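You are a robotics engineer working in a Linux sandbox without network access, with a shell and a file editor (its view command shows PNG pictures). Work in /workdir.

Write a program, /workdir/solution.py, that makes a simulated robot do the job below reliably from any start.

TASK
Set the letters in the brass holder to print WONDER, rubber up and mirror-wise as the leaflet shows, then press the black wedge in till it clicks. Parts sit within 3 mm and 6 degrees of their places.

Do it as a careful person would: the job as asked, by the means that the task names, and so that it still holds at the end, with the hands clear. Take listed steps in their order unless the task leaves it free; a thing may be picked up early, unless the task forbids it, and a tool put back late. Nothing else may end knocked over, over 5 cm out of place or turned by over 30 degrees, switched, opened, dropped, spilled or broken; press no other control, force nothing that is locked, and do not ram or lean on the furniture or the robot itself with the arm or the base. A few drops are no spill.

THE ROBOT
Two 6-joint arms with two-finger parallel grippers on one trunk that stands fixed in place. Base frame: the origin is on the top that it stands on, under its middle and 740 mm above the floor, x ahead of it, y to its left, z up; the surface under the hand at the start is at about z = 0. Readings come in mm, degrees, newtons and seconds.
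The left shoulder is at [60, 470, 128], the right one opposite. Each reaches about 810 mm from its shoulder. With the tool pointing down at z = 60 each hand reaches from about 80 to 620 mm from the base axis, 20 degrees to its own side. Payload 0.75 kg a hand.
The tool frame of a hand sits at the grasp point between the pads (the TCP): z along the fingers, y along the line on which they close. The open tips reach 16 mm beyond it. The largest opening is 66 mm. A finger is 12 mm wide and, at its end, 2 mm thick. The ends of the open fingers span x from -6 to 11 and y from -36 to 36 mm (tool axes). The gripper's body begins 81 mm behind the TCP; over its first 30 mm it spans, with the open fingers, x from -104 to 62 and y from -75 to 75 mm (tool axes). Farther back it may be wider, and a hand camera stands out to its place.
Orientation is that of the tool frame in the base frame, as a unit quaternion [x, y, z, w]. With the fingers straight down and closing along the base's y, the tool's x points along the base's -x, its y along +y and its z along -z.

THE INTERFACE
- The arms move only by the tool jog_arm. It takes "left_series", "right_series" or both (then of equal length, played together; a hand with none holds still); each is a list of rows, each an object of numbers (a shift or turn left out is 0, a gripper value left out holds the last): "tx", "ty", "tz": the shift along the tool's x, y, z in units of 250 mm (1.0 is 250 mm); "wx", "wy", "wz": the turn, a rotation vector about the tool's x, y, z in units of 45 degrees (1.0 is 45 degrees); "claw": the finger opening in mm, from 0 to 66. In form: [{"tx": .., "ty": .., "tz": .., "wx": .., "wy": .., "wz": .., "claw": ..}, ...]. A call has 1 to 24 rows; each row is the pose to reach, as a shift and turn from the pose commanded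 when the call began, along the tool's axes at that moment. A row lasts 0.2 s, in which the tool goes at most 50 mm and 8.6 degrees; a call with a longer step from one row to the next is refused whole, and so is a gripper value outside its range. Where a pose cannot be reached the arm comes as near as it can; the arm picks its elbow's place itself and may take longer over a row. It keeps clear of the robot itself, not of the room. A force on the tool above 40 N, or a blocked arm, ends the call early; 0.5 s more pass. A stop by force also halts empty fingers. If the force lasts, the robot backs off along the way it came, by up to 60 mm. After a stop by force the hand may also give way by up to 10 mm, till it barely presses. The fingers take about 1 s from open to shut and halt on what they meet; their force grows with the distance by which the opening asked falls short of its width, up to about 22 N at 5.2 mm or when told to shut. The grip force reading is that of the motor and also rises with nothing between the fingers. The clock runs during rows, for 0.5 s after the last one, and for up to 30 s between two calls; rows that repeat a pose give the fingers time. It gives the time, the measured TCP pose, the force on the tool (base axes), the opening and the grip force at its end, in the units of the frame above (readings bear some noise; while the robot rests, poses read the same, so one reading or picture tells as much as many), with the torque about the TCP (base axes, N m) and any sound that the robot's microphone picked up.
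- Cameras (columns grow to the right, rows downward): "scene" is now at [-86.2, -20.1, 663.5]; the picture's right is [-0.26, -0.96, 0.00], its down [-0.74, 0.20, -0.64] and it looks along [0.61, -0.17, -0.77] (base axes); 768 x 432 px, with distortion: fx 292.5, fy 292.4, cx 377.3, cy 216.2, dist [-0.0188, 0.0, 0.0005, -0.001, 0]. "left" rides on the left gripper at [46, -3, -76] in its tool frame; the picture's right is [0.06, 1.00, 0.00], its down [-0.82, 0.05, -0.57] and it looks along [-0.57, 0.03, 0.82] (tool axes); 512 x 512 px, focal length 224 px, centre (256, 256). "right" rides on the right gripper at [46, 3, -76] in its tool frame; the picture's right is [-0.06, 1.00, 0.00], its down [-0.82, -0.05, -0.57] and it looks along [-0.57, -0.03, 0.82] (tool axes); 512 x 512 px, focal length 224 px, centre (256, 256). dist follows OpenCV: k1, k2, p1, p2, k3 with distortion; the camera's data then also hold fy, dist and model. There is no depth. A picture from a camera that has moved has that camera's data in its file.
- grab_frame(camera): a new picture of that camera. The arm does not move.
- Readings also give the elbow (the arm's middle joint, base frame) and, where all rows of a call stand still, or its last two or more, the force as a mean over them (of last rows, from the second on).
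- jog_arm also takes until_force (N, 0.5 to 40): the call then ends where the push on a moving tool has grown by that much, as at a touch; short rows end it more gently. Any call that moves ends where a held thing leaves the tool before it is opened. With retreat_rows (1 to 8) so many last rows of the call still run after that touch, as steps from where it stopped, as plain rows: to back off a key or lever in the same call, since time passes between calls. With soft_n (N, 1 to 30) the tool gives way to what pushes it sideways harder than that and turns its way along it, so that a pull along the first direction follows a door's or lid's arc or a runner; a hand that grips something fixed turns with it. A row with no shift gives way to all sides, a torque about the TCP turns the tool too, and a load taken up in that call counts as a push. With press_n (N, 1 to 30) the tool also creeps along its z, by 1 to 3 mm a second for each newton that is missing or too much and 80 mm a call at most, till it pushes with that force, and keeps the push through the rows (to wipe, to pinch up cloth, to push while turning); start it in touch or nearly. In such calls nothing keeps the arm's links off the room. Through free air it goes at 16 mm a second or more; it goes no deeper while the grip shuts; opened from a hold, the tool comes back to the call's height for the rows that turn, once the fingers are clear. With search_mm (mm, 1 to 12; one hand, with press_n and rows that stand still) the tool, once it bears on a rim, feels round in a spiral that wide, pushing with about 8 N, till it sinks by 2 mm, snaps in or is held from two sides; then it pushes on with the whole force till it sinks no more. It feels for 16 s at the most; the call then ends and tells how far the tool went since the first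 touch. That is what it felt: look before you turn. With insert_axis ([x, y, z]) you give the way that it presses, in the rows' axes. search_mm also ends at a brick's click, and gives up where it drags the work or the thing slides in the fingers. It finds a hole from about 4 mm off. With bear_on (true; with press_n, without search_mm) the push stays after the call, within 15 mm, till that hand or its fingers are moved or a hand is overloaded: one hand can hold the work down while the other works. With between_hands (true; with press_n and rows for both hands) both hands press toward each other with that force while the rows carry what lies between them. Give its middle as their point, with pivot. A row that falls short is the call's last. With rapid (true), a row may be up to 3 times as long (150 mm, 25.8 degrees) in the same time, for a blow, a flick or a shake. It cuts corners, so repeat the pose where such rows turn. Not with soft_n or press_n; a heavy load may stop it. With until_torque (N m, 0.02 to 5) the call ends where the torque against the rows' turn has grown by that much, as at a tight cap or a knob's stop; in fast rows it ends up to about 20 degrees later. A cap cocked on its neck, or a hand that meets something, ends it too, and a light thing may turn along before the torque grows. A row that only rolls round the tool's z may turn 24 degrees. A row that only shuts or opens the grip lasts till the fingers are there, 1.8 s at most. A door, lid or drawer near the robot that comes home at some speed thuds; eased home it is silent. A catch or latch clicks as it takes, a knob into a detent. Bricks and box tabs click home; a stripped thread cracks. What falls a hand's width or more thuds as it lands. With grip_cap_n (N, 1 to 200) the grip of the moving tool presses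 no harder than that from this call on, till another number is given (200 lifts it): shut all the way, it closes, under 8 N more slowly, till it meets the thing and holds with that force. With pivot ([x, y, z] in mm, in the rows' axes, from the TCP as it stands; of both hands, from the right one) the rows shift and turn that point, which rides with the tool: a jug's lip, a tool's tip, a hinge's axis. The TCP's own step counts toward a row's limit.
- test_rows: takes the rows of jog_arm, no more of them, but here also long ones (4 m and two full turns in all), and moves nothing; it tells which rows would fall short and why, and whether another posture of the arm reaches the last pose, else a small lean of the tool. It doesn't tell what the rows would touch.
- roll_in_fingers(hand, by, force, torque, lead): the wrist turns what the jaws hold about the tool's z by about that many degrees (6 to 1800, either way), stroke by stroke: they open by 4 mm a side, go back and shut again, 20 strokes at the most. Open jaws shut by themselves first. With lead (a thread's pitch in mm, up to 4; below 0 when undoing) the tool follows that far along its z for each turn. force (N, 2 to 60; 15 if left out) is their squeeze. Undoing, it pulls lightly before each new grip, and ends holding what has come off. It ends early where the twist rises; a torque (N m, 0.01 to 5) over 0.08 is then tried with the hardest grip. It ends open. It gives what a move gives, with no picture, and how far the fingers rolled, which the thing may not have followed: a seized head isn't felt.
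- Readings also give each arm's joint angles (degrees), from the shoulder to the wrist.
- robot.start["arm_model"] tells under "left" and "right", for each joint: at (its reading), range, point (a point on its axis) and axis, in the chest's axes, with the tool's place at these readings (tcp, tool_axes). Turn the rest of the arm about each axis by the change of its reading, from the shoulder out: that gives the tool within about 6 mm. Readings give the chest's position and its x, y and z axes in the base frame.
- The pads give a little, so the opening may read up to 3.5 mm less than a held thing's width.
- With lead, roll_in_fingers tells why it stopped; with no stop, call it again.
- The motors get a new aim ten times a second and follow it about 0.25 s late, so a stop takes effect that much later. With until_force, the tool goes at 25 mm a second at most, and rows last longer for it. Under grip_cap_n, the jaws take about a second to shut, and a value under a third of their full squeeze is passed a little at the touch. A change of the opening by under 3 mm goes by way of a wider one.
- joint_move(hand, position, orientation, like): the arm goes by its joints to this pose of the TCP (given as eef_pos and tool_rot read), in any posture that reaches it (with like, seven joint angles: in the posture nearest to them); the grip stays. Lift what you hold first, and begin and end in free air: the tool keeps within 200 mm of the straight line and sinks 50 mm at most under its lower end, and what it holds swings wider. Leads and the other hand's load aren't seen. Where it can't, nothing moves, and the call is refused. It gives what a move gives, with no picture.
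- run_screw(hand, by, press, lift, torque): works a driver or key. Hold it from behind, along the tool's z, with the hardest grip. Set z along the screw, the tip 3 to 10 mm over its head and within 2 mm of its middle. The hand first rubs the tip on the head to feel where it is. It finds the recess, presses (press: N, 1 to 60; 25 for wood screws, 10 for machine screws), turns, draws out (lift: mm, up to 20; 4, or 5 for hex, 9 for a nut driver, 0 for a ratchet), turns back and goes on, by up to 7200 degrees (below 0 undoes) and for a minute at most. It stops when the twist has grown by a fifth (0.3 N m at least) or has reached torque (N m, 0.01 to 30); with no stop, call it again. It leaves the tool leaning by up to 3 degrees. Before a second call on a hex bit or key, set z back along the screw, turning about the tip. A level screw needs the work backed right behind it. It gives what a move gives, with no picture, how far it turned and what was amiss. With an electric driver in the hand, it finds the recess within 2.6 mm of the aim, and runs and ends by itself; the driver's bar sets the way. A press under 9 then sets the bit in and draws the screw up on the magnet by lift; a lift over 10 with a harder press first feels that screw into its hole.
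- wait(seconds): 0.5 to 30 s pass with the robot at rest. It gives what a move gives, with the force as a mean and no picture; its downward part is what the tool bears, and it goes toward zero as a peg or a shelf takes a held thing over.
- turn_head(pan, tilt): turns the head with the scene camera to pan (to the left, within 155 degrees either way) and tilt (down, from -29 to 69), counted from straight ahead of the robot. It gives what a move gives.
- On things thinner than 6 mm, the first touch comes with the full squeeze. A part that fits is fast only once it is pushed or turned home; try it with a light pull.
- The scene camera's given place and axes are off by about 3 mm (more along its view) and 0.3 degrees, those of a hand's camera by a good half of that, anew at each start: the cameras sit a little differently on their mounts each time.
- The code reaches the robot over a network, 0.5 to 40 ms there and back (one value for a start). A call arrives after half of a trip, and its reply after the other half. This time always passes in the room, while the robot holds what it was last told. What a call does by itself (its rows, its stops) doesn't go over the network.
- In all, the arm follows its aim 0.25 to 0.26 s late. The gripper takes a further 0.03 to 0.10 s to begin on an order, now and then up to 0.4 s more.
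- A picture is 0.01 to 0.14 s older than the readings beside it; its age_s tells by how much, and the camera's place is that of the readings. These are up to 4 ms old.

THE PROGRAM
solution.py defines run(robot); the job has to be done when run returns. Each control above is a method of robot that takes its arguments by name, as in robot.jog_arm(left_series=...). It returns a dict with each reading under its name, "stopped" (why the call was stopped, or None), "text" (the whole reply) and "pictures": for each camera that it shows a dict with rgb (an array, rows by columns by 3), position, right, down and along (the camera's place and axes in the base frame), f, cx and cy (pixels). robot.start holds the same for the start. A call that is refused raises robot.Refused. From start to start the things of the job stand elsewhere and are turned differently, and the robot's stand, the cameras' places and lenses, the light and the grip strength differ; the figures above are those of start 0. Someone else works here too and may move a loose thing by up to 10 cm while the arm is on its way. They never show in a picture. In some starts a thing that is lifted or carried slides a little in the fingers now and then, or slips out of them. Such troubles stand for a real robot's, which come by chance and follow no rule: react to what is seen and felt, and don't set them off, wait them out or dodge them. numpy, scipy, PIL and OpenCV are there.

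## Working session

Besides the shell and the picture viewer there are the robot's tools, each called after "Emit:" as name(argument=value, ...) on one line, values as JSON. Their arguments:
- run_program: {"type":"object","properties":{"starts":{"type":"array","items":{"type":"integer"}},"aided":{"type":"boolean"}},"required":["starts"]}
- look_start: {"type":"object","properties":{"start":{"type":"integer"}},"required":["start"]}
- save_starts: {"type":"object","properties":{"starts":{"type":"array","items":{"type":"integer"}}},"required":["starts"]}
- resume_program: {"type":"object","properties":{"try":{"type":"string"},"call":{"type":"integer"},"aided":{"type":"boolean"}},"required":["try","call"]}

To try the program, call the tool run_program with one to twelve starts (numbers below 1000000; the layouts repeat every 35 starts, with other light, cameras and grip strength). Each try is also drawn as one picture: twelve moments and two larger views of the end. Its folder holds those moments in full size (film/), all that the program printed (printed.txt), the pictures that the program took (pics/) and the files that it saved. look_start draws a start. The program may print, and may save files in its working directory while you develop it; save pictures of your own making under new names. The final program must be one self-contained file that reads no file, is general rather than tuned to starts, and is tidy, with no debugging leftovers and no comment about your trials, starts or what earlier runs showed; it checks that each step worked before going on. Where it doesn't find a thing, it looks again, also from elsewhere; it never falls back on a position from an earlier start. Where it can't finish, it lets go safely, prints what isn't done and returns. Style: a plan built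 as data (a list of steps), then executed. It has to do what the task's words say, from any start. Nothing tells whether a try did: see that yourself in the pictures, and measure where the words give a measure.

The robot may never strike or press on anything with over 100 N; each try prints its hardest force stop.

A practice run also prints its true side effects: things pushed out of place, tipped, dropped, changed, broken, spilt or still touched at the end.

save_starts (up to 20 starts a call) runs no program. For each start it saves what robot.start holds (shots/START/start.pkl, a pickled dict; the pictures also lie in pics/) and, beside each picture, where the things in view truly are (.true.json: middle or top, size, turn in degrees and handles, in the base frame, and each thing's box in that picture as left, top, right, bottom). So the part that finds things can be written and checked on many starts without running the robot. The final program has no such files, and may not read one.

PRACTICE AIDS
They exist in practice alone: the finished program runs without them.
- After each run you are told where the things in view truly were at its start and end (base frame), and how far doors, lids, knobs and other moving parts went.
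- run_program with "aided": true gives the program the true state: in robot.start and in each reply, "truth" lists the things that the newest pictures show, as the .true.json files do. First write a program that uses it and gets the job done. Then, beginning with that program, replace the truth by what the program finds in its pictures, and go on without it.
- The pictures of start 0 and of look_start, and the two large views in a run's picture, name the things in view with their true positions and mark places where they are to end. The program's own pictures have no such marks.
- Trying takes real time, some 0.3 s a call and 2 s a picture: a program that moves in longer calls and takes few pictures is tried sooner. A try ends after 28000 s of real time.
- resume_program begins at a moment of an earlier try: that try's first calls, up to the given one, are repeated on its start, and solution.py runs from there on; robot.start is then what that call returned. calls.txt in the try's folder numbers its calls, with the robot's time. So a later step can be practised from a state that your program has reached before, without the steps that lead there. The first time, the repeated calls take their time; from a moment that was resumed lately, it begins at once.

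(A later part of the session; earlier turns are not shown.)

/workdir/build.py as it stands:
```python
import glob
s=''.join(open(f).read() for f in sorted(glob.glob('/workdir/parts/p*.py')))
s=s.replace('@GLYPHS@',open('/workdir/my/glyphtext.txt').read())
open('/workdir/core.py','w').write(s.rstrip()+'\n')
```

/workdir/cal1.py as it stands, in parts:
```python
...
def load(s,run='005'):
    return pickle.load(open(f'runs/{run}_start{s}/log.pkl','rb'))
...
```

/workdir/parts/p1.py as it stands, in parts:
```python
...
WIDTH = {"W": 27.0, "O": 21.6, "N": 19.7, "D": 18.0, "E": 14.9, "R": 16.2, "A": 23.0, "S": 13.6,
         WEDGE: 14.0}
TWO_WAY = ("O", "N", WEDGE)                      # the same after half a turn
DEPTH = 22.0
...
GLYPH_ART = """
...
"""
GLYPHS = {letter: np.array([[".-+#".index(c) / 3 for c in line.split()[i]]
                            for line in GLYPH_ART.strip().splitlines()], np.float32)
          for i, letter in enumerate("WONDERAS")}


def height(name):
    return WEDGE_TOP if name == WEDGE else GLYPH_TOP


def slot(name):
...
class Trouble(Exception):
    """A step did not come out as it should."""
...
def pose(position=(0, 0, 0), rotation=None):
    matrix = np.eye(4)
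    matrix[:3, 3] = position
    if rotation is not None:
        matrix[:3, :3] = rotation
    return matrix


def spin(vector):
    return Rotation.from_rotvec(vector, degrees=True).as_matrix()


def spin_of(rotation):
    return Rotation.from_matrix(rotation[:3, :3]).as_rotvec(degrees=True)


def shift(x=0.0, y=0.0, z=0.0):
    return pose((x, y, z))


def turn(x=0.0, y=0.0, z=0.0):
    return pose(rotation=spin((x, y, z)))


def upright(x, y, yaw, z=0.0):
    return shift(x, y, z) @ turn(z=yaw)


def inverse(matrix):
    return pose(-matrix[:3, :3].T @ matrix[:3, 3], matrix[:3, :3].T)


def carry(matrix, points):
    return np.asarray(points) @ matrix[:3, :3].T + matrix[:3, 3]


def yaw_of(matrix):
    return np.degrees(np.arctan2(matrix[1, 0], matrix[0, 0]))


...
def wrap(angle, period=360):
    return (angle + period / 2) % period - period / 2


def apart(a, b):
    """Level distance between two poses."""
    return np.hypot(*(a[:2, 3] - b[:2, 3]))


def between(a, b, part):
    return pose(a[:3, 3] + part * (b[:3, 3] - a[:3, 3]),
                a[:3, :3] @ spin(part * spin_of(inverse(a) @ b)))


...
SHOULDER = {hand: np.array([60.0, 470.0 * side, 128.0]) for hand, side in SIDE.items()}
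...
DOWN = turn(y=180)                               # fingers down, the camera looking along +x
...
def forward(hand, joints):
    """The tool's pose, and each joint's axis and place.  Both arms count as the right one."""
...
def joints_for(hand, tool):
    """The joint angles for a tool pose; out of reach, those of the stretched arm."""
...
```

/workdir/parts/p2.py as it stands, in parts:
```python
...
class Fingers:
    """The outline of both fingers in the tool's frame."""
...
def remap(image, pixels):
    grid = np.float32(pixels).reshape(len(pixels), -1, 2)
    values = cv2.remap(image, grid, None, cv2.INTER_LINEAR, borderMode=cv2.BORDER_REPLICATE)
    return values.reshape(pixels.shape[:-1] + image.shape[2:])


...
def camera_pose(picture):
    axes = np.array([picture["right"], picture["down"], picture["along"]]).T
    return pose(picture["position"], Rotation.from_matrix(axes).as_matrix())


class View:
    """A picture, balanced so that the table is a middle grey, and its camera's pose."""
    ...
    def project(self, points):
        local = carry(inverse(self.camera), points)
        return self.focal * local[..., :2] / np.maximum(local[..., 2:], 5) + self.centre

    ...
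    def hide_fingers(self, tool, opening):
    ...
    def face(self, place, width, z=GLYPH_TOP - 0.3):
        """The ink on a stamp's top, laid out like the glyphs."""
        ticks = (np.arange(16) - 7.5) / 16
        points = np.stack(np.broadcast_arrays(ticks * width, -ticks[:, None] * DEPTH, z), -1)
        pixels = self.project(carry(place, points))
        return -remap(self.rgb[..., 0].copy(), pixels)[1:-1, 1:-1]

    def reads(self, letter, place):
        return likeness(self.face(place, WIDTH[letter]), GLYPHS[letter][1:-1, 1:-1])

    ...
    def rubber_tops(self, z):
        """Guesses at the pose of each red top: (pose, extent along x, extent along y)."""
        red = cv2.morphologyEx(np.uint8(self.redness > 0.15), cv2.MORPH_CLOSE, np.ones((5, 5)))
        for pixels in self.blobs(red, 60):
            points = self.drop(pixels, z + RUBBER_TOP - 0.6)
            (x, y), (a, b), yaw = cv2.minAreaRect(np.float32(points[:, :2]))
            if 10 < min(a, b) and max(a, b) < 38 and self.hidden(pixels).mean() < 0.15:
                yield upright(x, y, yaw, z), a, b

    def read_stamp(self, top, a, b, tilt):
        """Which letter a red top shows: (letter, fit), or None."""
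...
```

View /workdir/my/a.png

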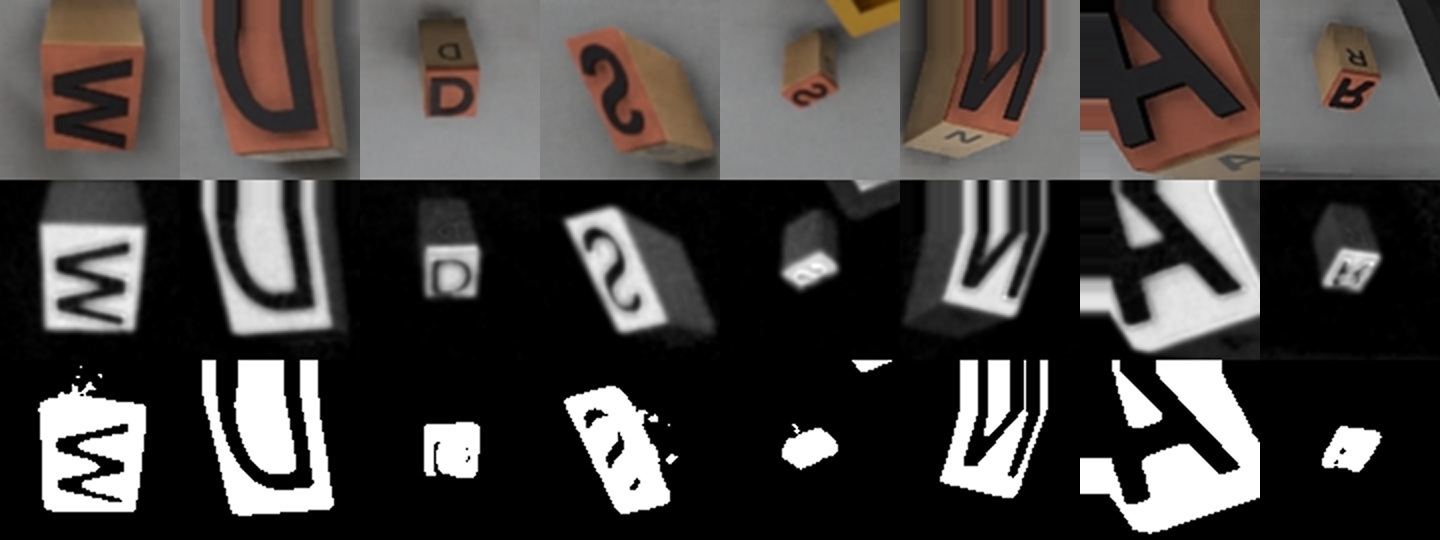

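```bash
cd /workdir; sed -i 's/self.redness > 0.15/self.redness > 0.26/' parts/p2.py; sed -i 's/TWO_WAY = ("O", "N", WEDGE)     /TWO_WAY = ("O", "N", "S", WEDGE)/' parts/p1.py; python3 build.py
cat > t3.py <<'E'
from core import *
import pickle,collections
G=collections.defaultdict(list)
for s in (4,19,25):
    for k,e in enumerate(pickle.load(open(f'runs/005_start{s}/log.pkl','rb'))):
        if e['tag']=='claw': continue
        r=e['read']; tool=pose(r['right_eef_pos'],Rotation.from_quat(r['right_tool_rot']).as_matrix())
        v=View(e['pic'],camera_pose(e['pic'])); v.hide_fingers(tool,66)
        for top,a,b in v.rubber_tops(0):
            ang=np.degrees(np.arctan2(apart(top,v.camera),v.camera[2,3]-29))
            if ang>45: continue
            got=v.read_stamp(top,a,b,3)
            if not got or got[1].share<.88: continue
            l,f=got
            if l=='O':
                t=[t for t in e['truth'] if t['name']=='letter o stamp']
                if not t or abs(wrap(yaw_of(f.pose)-t[0]['yaw'],180))>15: print('O wrong');continue
            t=(np.arange(96)-47.5)/96
            X=np.stack(np.broadcast_arrays(t*WIDTH[l],-t[:,None]*22,30.7),-1)
            g=remap(v.rgb[...,0].copy(),v.project(carry(f.pose,X))); G[l].append(g/np.percentile(g,80))
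rows=['']*16
for c in 'WONDERAS':
    g=np.median(G[c],0); lo=np.percentile(g,12); hi=np.percentile(g[8:-8,8:-8],85); ink=(g<(lo+hi)/2).astype(np.float32); ink[:3]=ink[-3:]=0; ink[:,:3]=ink[:,-3:]=0
    m=cv2.resize(ink,(16,16),interpolation=cv2.INTER_AREA); print(c,len(G[c]),end='; ')
    if c in 'ON': m=(m+m[::-1,::-1])/2
    for i in range(16): rows[i]+=''.join('.-+#'[int(round(v*3))] for v in m[i,1:-1])+' '
rows=rows[1:-1]
txt='\n'.join([' '.join(r.split()[:4]) for r in rows]+['']+[' '.join(r.split()[4:]) for r in rows]); print('\n'+'\n'.join(rows)); open('my/glyphtext.txt','w').write(txt)
E
python3 t3.py
python3 - <<'E'
s=open('/workdir/parts/p1.py').read()
a=s.index('GLYPHS = {'); b=s.index('def height')
s=s[:a]+'''GLYPHS = {letter: np.array([[".-+#".index(c) / 3 for c in line.split()[i]]
                            for line in block.splitlines()], np.float32)
          for letters, block in zip(("WOND", "ERAS"), GLYPH_ART.strip().split("\\n\\n"))
          for i, letter in enumerate(letters)}


'''+s[b:]
open('/workdir/parts/p1.py','w').write(s)
s=open('/workdir/parts/p2.py').read()
s=s.replace('GLYPHS[letter][1:-1, 1:-1]','GLYPHS[letter]').replace('(np.arange(16) - 7.5) / 16','(np.arange(14) - 6.5) / 16').replace('.copy(), pixels)[1:-1, 1:-1]','.copy(), pixels)')
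open('/workdir/parts/p2.py','w').write(s)
E
cat > parts/p3.py <<'E'
# ---------------------------------------------------------------------------------------- the arm

class Arm:
    """One arm.  Poses given to it are true ones; it allows for its joints' offsets and friction."""

    def __init__(self, robot, hand):
        self.robot, self.hand, self.reply = robot, hand, robot.start
        self.command = self.reading()
        self.mount = inverse(self.reading()) @ camera_pose(robot.start["pictures"][hand])
        self.mount_error = np.eye(4)
        self.offsets, self.doubt = np.zeros(6), np.eye(6) * 3.0 ** 2
        self.lags = {1: np.array([0.2, 0.15, 0.5, 0.4, 0.1, 0.1]),
                     -1: np.array([-0.2, -0.9, -0.35, -0.4, -0.25, -0.1])}

    def value(self, name):
        return self.reply[f"{self.hand}_{name}"]

    def reading(self):
        return pose(self.value("eef_pos"), Rotation.from_quat(self.value("tool_rot")).as_matrix())

    def axes(self, tool):
        return forward(self.hand, joints_for(self.hand, tool)).axes

    def to_true(self, tool, sign=1):
        return pose(tool[:3, 3], spin(sign * self.offsets @ self.axes(tool)) @ tool[:3, :3])

    def to_read(self, tool):
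        near = self.to_true(tool, -1)
        return pose(tool[:3, 3], spin(-self.offsets @ self.axes(near)) @ tool[:3, :3])

    def tool(self):
        return self.to_true(self.reading())

    def learn(self, view, error, spread):
        """Refine the joints' offsets from the turn by which a view is off, and right the view."""
        axes = self.axes(view.reading).T
        self.doubt += np.eye(6) * 0.15 ** 2
        gain = self.doubt @ axes.T @ np.linalg.inv(axes @ self.doubt @ axes.T + spread)
        self.offsets = self.offsets + gain @ error
        self.doubt -= gain @ axes @ self.doubt
        before = view.tool
        self.place(view)
        return view.tool @ inverse(before)

    def tilt_doubt(self):
        axes = self.axes(self.reading()).T[:2]
        return max(0.5, np.sqrt(np.trace(axes @ self.doubt @ axes.T) / 2))

    def place(self, view):
        view.tool = self.to_true(view.reading)
        view.camera = view.tool @ self.mount_error @ self.mount

    def look(self):
        picture = self.robot.grab_frame(camera=self.hand)["pictures"][self.hand]
        view = View(picture, np.eye(4))
        view.reading = camera_pose(picture) @ inverse(self.mount)
        self.place(view)
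        view.hide_fingers(view.tool, self.value("grip_width"))
        return view

    def calibrate(self):
        """Find from the fingers' outline where the camera sits on the hand."""
        view, fingers = self.look(), Fingers(self.value("grip_width"))
        view.blind[:] = 0
        fits = [view.fit(fingers, view.tool @ shift(z=z), (0.05, 0.05, 0.05, 3, 3, 4),
                         (14, 10, 6, 6, 4, 3, 2, 2)) for z in (0, -3, 3)]
        fit = max(fits, key=lambda fit: fit.share)
        if fit.share > 0.7:
            self.mount_error = inverse(fit.pose) @ view.tool @ self.mount_error
        return fit.share > 0.7

    def send(self, commands, claw=None, **options):
        """Play commanded poses, one to a row."""
        for first in range(0, len(commands), 24):
            batch, rows = commands[first:first + 24], []
            for command in batch:
                change = inverse(self.command) @ command
                numbers = np.r_[change[:3, 3] / 250, spin_of(change) / 45]
                rows.append(dict(zip(("tx", "ty", "tz", "wx", "wy", "wz"), map(float, numbers))))
                if claw is not None:
                    rows[-1]["claw"] = float(claw)
            self.reply = self.robot.jog_arm(**{f"{self.hand}_series": rows}, **options)
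            self.command = batch[-1]
            if self.reply["stopped"]:
                self.command = self.reading()
                raise Trouble(self.reply["stopped"])

    def grip(self, opening, rows=2):
        self.send([self.command] * rows, opening)

    def straight(self, command, step):
        change = inverse(self.command) @ command
        count = int(max(np.linalg.norm(change[:3, 3]) / step, np.linalg.norm(spin_of(change)) / 7))
        return [between(self.command, command, (i + 1) / (count + 1)) for i in range(count + 1)]

    def aim(self, goal, now=None):
        """The command under which the joints come to rest at a goal, and the way each moves."""
        goal, now = self.to_read(goal), joints_for(self.hand, self.reading()) if now is None else now
        wanted = joints_for(self.hand, goal)
        still = np.r_[np.zeros(3, bool), abs(wanted - now)[3:] < (0.6, 0.4, 0.25)]
        wanted[still] = now[still]
        for _ in range(2):
            chain = forward(self.hand, wanted)
            lever = np.radians(np.cross(chain.axes[:3], chain.tool[:3, 3] - chain.points[:3])).T
            wanted[:3] += np.linalg.solve(lever.T @ lever + 0.01 * np.eye(3),
                                          lever.T @ (goal[:3, 3] - chain.tool[:3, 3]))
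        ways = np.sign(wanted - now) * (abs(wanted - now) > 0.04)
        lag = np.select([ways > 0, ways < 0], [self.lags[1], self.lags[-1]],
                        (self.lags[1] + self.lags[-1]) / 2)
        return forward(self.hand, wanted + lag).tool, wanted, ways

    def glide(self, goal, step=12, claw=None):
        """Go straight to a goal through free air, and note how far the joints stay behind."""
        command, wanted, ways = self.aim(goal)
        self.send(self.straight(command, step), claw)
        short = np.clip(wanted - joints_for(self.hand, self.reading()), -0.5, 0.5)
        for way, lag in self.lags.items():
            lag[:] = np.clip(lag + 0.6 * short * (ways == way), -2.5, 2.5)

    def settle(self, goal, within=0.8, tries=5, step=12):
        """Glide to a goal again and again till the tool is there; gives the distance left."""
        for attempt in range(tries + 1):
            off = inverse(goal) @ self.tool()
            distance, angles = np.linalg.norm(off[:3, 3]), abs(spin_of(off))
            if attempt == tries or distance < within and (angles < np.array([1.2, 1.2, 0.6]) * within).all():
                return distance
            self.glide(goal, step)

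    def push(self, goals, step=4, claw=None):
        """Go through goals that may lie beyond what the tool meets."""
        rows, start, now = [], self.command, None
        for goal in goals:
            command, now, _ = self.aim(goal, now)
            rows += self.straight(command, step)
            self.command = command
        self.command = start
        self.send(rows, claw)

    def swing(self, goal):
        """The poses of a sweep round the shoulder to a goal, with the wrist within its range."""
        def polar(tool):
            x, y, z = tool[:3, 3] - SHOULDER[self.hand]
            joints = joints_for(self.hand, tool)
            heading = np.degrees(np.arctan2(-tool[0, 1], tool[1, 1]))
            heading = joints[0] - joints[5] + wrap(heading - joints[0] + joints[5])
            rest = spin_of(inverse(turn(z=heading) @ DOWN) @ tool)
            return np.r_[np.degrees(np.arctan2(y, x)), np.hypot(x, y), z, heading, rest]

        def tool_at(v):
            position = SHOULDER[self.hand] + spin((0, 0, v[0])) @ (v[1], 0, v[2])
            return pose(position) @ turn(z=v[3]) @ DOWN @ turn(*v[4:])

        a, b = polar(self.command), polar(self.to_read(goal))
        length = np.linalg.norm((np.radians(b[0] - a[0]) * max(a[1], b[1]), *(b - a)[1:3]))
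        count = 1 + int(max(length / 36, np.linalg.norm((b - a)[3:]) / 7.5))
        return [tool_at(a + (b - a) * (i + 1) / count) for i in range(count)]


E
python3 build.py; python3 t1.py | grep -v "^none" | tail -22
cat > devlog.py <<'E'
import pickle,numpy as np
np.set_printoptions(suppress=True,precision=2,linewidth=190)
class Logged:
    def __init__(s,r): s.r=r; s.start=r.start; s.Refused=r.Refused; s.log=[]; s.n=0; s.last=r.start
    def __getattr__(s,name):
        def f(**k):
            out=getattr(s.r,name)(**k); s.n+=1; s.last=out
            s.log.append((s.n,name,k,{a:b for a,b in out.items() if a!='pictures'})); return out
        return f
    def save(s): pickle.dump((s.start,s.log),open('log.pkl','wb'))
E
cat > solution.py <<'E'
import sys; sys.path.insert(0,'/workdir')
from core import *
from devlog import *
def run(robot):
    robot=Logged(robot)
    try: go(robot)
    finally: robot.save()
def go(robot):
    a=Arm(robot,'right')
    a.send(a.swing(upright(300,-330,0,200)@DOWN)); print(a.calibrate(),a.mount_error[:3,3])
    robot.turn_head(pan=-40,tilt=30)
    for yaw in (60,150,-30):
        a.send(a.swing(upright(190,-200,yaw,330)@DOWN)); robot.grab_frame(camera='scene')
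    a.send(a.swing(upright(300,-330,0,200)@DOWN))
    rng=np.random.default_rng(0)
    for p in ([300,-330,100],[420,-60,100],[200,-230,100]):
        g=upright(p[0],p[1],20,p[2])@DOWN; a.send(a.swing(g))
        for i in range(4):
            g=upright(*(p[:2]+rng.uniform(-8,8,2)),20+rng.uniform(-5,5),p[2]-10*i)@DOWN@turn(*rng.uniform(-3,3,2),0); o=[]
            for k in range(4):
                a.glide(g); off=inverse(g)@a.tool(); o.append('%.1f/%.1f'%(np.linalg.norm(off[:3,3]),np.linalg.norm(spin_of(off))))
            print(o,a.lags[1],a.lags[-1])
    for g in (upright(130,-380,50,60)@DOWN,upright(400,200,60,60)@DOWN):
        ch=inverse(a.command)@g
        print(robot.test_rows(right_series=[dict(zip(("tx", "ty", "tz", "wx", "wy", "wz"), map(float, np.r_[ch[:3,3]/250,spin_of(ch)/45])))]))
E
```

```text
W 4; O 19; N 17; D 9; E 11; R 11; A 2; S 11; 
............-. .....--+--.... .--.......-+-. .......------. ..-.-------... .....-------.. .....++++..... ......--...... 
+#-..-##-...## ...+######+-.. +##-.....+###+ ...-+########+ .+###########- ...+#########+ ....-####+.... ..-+######+-.. 
+#+..-##+..-## .-####++####-. +##-....-####+ ..+####++####+ .-###########- ..#####++##### ....+#####.... .-####+#####-. 
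-#+..+###..+#+ .###+-..-+###. +##-....#####+ .+###-...-###+ .........+###- .+###-....+### ....######+... .###+....-###. 
-##..####-.+#+ -###......+##- +##-...+#####+ -###......###+ ..........###- .+###.....+### ...-#######... ..--......###. 
.##-.####-.##- +##-......-##+ +##-..+######+ +##+......###+ .........-###- .-###-....#### ...+##+-###-.. ........-+##+. 
.+#++####+-##. ###-......-##+ +##+.-###-+##+ ###+......###+ ..###########+ ..####++++#### ..-###+.###+.. ....-++#####-. 
.+####++####+. +##-......-### +##+-###-.+##+ ###+......###+ ..###########- ...+########## ..+#########.. ..-#######+... 
.-####+-####+. +##-......-##+ +######+..-##+ +##+......###+ ....-----+###- ....###+++#### ..##########+. ..####+-...... 
..####-.####-. -##+......###- +#####+...-##+ -###......###+ ..........###- ...+##+...+### .-###########. .-##+......... 
..####..+###-. .###+-..-+###. +#####....-##+ .+###-...-###+ .........-###- ..-###....+### .+###-...-###- .-###....+##-. 
..+##+..-###.. .-####++####-. +####-....-##+ ..+####++####+ .++++++++####- ..###-....+##+ -###-.....###+ ..####++####.. 
..-##+..-##+.. ..-+######+... +###+.....-##+ ...-+########+ .############- .+##+.....-##+ +##+......+### ...+######+... 
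...--....-+... ....--+--..... .-+-.......--. ......-------. .---+++-++++-. .............. ..-........-+# ....-----..... 
[  20.   10.  100.   15.   70. -120.]
[  20.   10.  100.   15.   70. -120.]
4 [-0.21  1.59  0.18] 0.9012345679012346 73
4 [-0.87  2.78  0.43] 1.0 81
4 [-0.9   2.76  0.31] 0.9868421052631579 75
19 [ 1.24 -0.65 -3.96] 1.0 86
19 [ 1.57  0.76 -3.9 ] 0.9534883720930233 82
19 [ 1.82  0.65 -4.31] 0.9382716049382716 76
25 [0.63 0.42 2.74] 0.935064935064935 72
WRONG 25 8 O D -4.300269327372348 53 9 0.7894736842105263 0.7542831301689148
25 [1.18 1.06 2.8 ] 0.935064935064935 72
25 [1.17 1.05 2.75] 0.9315068493150684 68
N 38 [ 0.73  0.71 -0.03  8.8  -0.27  0.73] [ 0.86  1.    0.04 28.87 -0.09  0.86] 0.823 -0.0
E 24 [ 0.68  0.72  0.   17.57 -0.44 -0.05] [ 0.83  0.91  0.03 33.3  -0.24  0.19] 0.77 0.424
O 29 [ 0.73  0.89  0.   14.83  0.67  0.73] [ 0.85  0.97  0.04 27.45  0.83  0.85] 0.002 -0.0
R 18 [ 0.71  0.81  0.01 21.27  0.07 -0.3 ] [ 0.84  1.    0.04 30.84  0.15 -0.13] 0.483 0.78
D 13 [ 0.73  0.77  0.01 21.32  0.4   0.45] [ 0.88  0.9   0.04 30.08  0.46  0.57] 0.296 0.18
S 29 [ 0.7   0.85  0.   15.24 -0.25  0.56] [ 0.92  1.    0.02 26.98 -0.17  0.78] 0.788 -0.049
A 5 [ 0.72  0.91  0.   38.45  0.21 -0.05] [ 0.89  0.98  0.04 45.87  0.33  0.04] 0.303 0.735
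W 5 [ 0.77  0.88  0.01 25.4   0.07 -0.15] [ 0.9   0.95  0.04 29.03  0.1  -0.11] 0.676 0.917
0.054419133200574274
```

Emit:
run_program(starts=[4])

```text
start 4: the program ran to its end; ended at 59 s after 64 calls; force stops 0; side effects: none; picture: runs/007_start4/film.png
truly, at the start (base frame, mm): brass letter holder middle [253.0, -241.0, 12.0], turned 169.0 degrees; letter r stamp middle [452.0, -135.0, 16.0], turned -163.0 degrees; letter e stamp middle [444.0, -234.0, 16.0], turned -78.0 degrees; letter d stamp middle [407.0, -78.0, 16.0], turned 22.0 degrees; letter n stamp middle [318.0, -334.0, 16.0], turned 27.0 degrees; letter o stamp middle [343.0, -109.0, 16.0], turned 58.0 degrees; letter w stamp middle [323.0, 42.0, 16.0], turned -32.0 degrees; locking wedge middle [430.0, -308.0, 14.0], turned -169.0 degrees; shrine column middle [423.0, 395.0, 69.0], turned -90.0 degrees; shrine column middle [423.0, 335.0, 69.0], turned -90.0 degrees; letter s stamp middle [338.0, -410.0, 16.0], turned -90.0 degrees; shrine plinth middle [318.0, 545.0, 10.0], turned -90.0 degrees; column stand middle [423.0, 365.0, 10.0], turned -90.0 degrees; leaflet middle [626.0, 545.0, 133.0], turned -90.0 degrees; shrine roof middle [298.0, 320.0, 22.0], turned -90.0 degrees; brass finial middle [413.0, 270.0, 15.0], turned -90.0 degrees
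truly, at the end (base frame, mm): brass letter holder middle [253.0, -241.0, 12.0], turned 169.0 degrees; letter r stamp middle [452.0, -135.0, 16.0], turned -163.0 degrees; letter e stamp middle [444.0, -234.0, 16.0], turned -78.0 degrees; letter d stamp middle [407.0, -78.0, 16.0], turned 22.0 degrees; letter n stamp middle [318.0, -334.0, 16.0], turned 27.0 degrees; letter o stamp middle [343.0, -109.0, 16.0], turned 58.0 degrees; letter w stamp middle [323.0, 42.0, 16.0], turned -32.0 degrees; locking wedge middle [430.0, -308.0, 14.0], turned -169.0 degrees; shrine column middle [423.0, 395.0, 69.0], turned -90.0 degrees; shrine column middle [423.0, 335.0, 69.0], turned -90.0 degrees; shrine plinth middle [318.0, 545.0, 10.0], turned -90.0 degrees; column stand middle [423.0, 365.0, 10.0], turned -90.0 degrees; leaflet middle [626.0, 545.0, 133.0], turned -90.0 degrees; shrine roof middle [298.0, 320.0, 22.0], turned -90.0 degrees; brass finial middle [413.0, 270.0, 15.0], turned -90.0 degrees; brass finial middle [413.0, 220.0, 15.0], turned -90.0 degrees
True [ 0.74 -2.81 -0.08]
['1.1/0.2', '1.1/0.2', '0.6/0.3', '0.5/0.4'] [0.06 0.08 0.5  0.29 0.17 0.1 ] [-0.17 -0.91 -0.4  -0.4  -0.25 -0.02]
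['2.8/0.4', '1.3/0.3', '0.7/0.4', '0.6/0.5'] [0.16 0.37 0.48 0.29 0.17 0.1 ] [-0.13 -0.91 -0.5  -0.31 -0.38 -0.27]
['0.5/0.5', '0.6/0.4', '0.4/0.3', '0.2/0.4'] [0.15 0.32 0.36 0.38 0.17 0.11] [-0.07 -0.77 -0.5  -0.31 -0.17 -0.26]
['1.8/0.3', '1.2/0.4', '1.1/0.2', '2.3/0.4'] [0.19 0.33 0.41 0.38 0.17 0.13] [-0.22 -0.69 -0.32 -0.41 -0.16 -0.21]
['10.8/1.3', '5.8/0.8', '5.6/0.6', '5.2/1.0'] [0.24 0.33 0.84 0.38 0.17 0.13] [-0.22 -1.89 -0.02 -0.41 -0.25 -0.27]
['5.0/0.9', '0.9/0.6', '1.7/0.7', '2.4/0.3'] [ 0.26  0.03  0.7   0.32 -0.08  0.13] [-0.08 -2.14 -0.01 -0.41 -0.56 -0.39]
['2.6/0.5', '1.6/0.1', '3.4/0.5', '3.0/0.4'] [ 0.16  0.05  0.74  0.32 -0.08  0.13] [-0.07 -2.24  0.29 -0.41 -0.7  -0.39]
['3.9/0.7', '5.0/1.1', '2.9/0.6', '4.3/0.6'] [ 0.24 -0.25  1.24  0.32 -0.08  0.22] [-0.07 -2.46  0.59 -0.13 -0.94 -0.47]
['4.9/1.5', '2.4/0.7', '2.7/0.9', '5.2/1.5'] [ 0.13 -0.11  1.04  0.71  0.08  0.22] [-0.44 -1.86 -0.05 -0.13 -0.65 -0.81]
['1.3/0.3', '1.1/0.4', '2.8/0.5', '0.4/0.5'] [0.08 0.05 0.91 0.68 0.08 0.  ] [-0.36 -1.56 -0.19 -0.13 -0.65 -0.59]
['2.6/0.8', '1.0/0.4', '0.6/0.3', '1.3/0.3'] [ 0.06 -0.04  0.45  0.71  0.06 -0.19] [-0.36 -1.01 -0.23  0.17 -0.49 -0.51]
['2.5/0.6', '1.3/0.1', '1.3/0.6', '0.2/0.5'] [ 0.42  0.18  0.37  0.71  0.06 -0.16] [-0.36 -0.77 -0.35  0.13 -0.37 -0.51]
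{'stopped': None, 'text': "right hand would fall short: row 1 (row 1: the arm would meet the robot's body; short by 16.0 mm and 3.0 degrees; no clear posture reaches the last pose from here)", 'right hand would fall short': "row 1 (row 1: the arm would meet the robot's body; short by 16.0 mm and 3.0 degrees; no clear posture reaches the last pose from here)", 'pictures': {}}
{'stopped': None, 'text': 'right hand would fall short: row 1 (row 1: the arm is stretched; short by 157.0 mm and 12.0 degrees; no clear posture reaches the last pose from here)', 'right hand would fall short': 'row 1 (row 1: the arm is stretched; short by 157.0 mm and 12.0 degrees; no clear posture reaches the last pose from here)', 'pictures': {}}
```

```bash
cd /workdir && ls && wc -l parts/*.py && cat parts/p1.py
```

```text
__pycache__
an1.py
build.py
cal1.py
cal2.py
cal3.py
cal4.py
cal5.py
cal6.py
cal7.py
core.py
crop.py
dev.py
devlog.py
mont.py
my
parts
pics
runs
shots
solution.py
start0
t1.py
t2.py
t3.py
tab.py
topview.py
  151 parts/p1.py
  282 parts/p2.py
  158 parts/p3.py
  591 total
"""Set the rubber letters of WONDER into the brass holder and lock them with the wedge.

Lengths are in mm, angles in degrees, poses are 4 x 4 matrices in the base frame.  A piece's own
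frame has its origin under its foot, z up and x along the line of type.  The holder's x points to
the end that takes the wedge, so a piece that is set has the holder's axes.
"""
import itertools
from collections import namedtuple

import cv2
import numpy as np
from scipy.ndimage import gaussian_filter1d
from scipy.spatial.transform import Rotation

# ------------------------------------------------------------------------------------- the things

WEDGE = "wedge"
ROW = ("R", "E", "D", "N", "O", "W", WEDGE)      # from the holder's plain end, as in the leaflet
WIDTH = {"W": 27.0, "O": 21.6, "N": 19.7, "D": 18.0, "E": 14.9, "R": 16.2, "A": 23.0, "S": 13.6,
         WEDGE: 14.0}
TWO_WAY = ("O", "N", "S", WEDGE)                 # the same after half a turn
DEPTH = 22.0
WOOD_TOP, RUBBER_TOP, GLYPH_TOP = 26.8, 29.35, 31.0
WEDGE_TOP, WEDGE_TAPER, WEDGE_FOOT = 28.0, 8.0, 7.5
HOLDER_LENGTH, HOLDER_WIDTH, RIM, FLOOR = 154.0, 39.1, 23.0, 11.0
CHANNEL_END, MARK_START = 66.7, 50.0

GLYPH_ART = """
@GLYPHS@
"""
GLYPHS = {letter: np.array([[".-+#".index(c) / 3 for c in line.split()[i]]
                            for line in block.splitlines()], np.float32)
          for letters, block in zip(("WOND", "ERAS"), GLYPH_ART.strip().split("\n\n"))
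          for i, letter in enumerate(letters)}


def height(name):
    return WEDGE_TOP if name == WEDGE else GLYPH_TOP


def slot(name):
    """Where the middle of a piece belongs along the holder."""
    before = ROW[:ROW.index(name)]
    return -CHANNEL_END + sum(WIDTH[n] + 0.25 for n in before) + 0.2 + WIDTH[name] / 2


class Trouble(Exception):
    """A step did not come out as it should."""


# ------------------------------------------------------------------------------------------ poses

def pose(position=(0, 0, 0), rotation=None):
    matrix = np.eye(4)
    matrix[:3, 3] = position
    if rotation is not None:
        matrix[:3, :3] = rotation
    return matrix


def spin(vector):
    return Rotation.from_rotvec(vector, degrees=True).as_matrix()


def spin_of(rotation):
    return Rotation.from_matrix(rotation[:3, :3]).as_rotvec(degrees=True)


def shift(x=0.0, y=0.0, z=0.0):
    return pose((x, y, z))


def turn(x=0.0, y=0.0, z=0.0):
    return pose(rotation=spin((x, y, z)))


def upright(x, y, yaw, z=0.0):
    return shift(x, y, z) @ turn(z=yaw)


def inverse(matrix):
    return pose(-matrix[:3, :3].T @ matrix[:3, 3], matrix[:3, :3].T)


def carry(matrix, points):
    return np.asarray(points) @ matrix[:3, :3].T + matrix[:3, 3]


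def yaw_of(matrix):
    return np.degrees(np.arctan2(matrix[1, 0], matrix[0, 0]))


def lean_of(matrix):
    return np.degrees(np.arccos(np.clip(matrix[2, 2], -1, 1)))


def wrap(angle, period=360):
    return (angle + period / 2) % period - period / 2


def apart(a, b):
    """Level distance between two poses."""
    return np.hypot(*(a[:2, 3] - b[:2, 3]))


def between(a, b, part):
    return pose(a[:3, 3] + part * (b[:3, 3] - a[:3, 3]),
                a[:3, :3] @ spin(part * spin_of(inverse(a) @ b)))


# ------------------------------------------------------------------------------------- kinematics

SIDE = {"left": 1, "right": -1}
SHOULDER = {hand: np.array([60.0, 470.0 * side, 128.0]) for hand, side in SIDE.items()}
UPPER_ARM, FOREARM, HAND_LENGTH = np.array([59.55, 0.0, 300.0]), 300.0, 199.8
JOINT_RANGE = np.array([[-175, -104, 2, -175, -105, -175], [175, 70, 178, 175, 126, 175]])
FLANGE = np.array([[0.0, 0.0, 1.0], [0.0, 1.0, 0.0], [-1.0, 0.0, 0.0]])
DOWN = turn(y=180)                               # fingers down, the camera looking along +x
Chain = namedtuple("Chain", "tool axes points")


def forward(hand, joints):
    """The tool's pose, and each joint's axis and place.  Both arms count as the right one."""
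    links = ((2, (0, 0, 0)), (1, UPPER_ARM), (1, (FOREARM, 0, 0)), (0, (0, 0, 0)),
             (1, (0, 0, 0)), (0, (HAND_LENGTH, 0, 0)))
    place, rotation, axes, points = SHOULDER[hand], np.eye(3), [], []
    for angle, (axis, link) in zip(np.subtract(joints, (0, 0, 90, 0, 0, 0)), links):
        axes.append(rotation[:, axis])
        points.append(place)
        rotation = rotation @ spin(np.eye(3)[axis] * angle)
        place = place + rotation @ link
    return Chain(pose(place, rotation @ FLANGE), np.array(axes), np.array(points))


def joints_for(hand, tool):
    """The joint angles for a tool pose; out of reach, those of the stretched arm."""
    wrist = tool[:3, 3] - HAND_LENGTH * tool[:3, 2] - SHOULDER[hand]
    span, upper = np.linalg.norm(wrist), np.linalg.norm(UPPER_ARM)
    cosines = ((upper ** 2 + span ** 2 - FOREARM ** 2) / (2 * upper * span),
               (upper ** 2 + FOREARM ** 2 - span ** 2) / (2 * upper * FOREARM))
    at_shoulder, at_elbow = np.degrees(np.arccos(np.clip(cosines, -1, 1)))
    crook, swing, rise = np.degrees(np.arctan2((UPPER_ARM[0], wrist[1], wrist[2]),
                                               (UPPER_ARM[2], wrist[0], np.hypot(*wrist[:2]))))
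    shoulder, elbow = 90 - rise - at_shoulder - crook, 180 - at_elbow + crook
    forearm = spin((0, 0, swing)) @ spin((0, shoulder + elbow - 90, 0))
    m = forearm.T @ tool[:3, :3] @ FLANGE.T
    wrist_joints = np.arctan2((m[1, 0], np.hypot(m[0, 1], m[0, 2]), m[0, 1]),
                              (-m[2, 0], m[0, 0], m[0, 2]))
    return np.r_[swing, shoulder, elbow, np.degrees(wrist_joints)]
```

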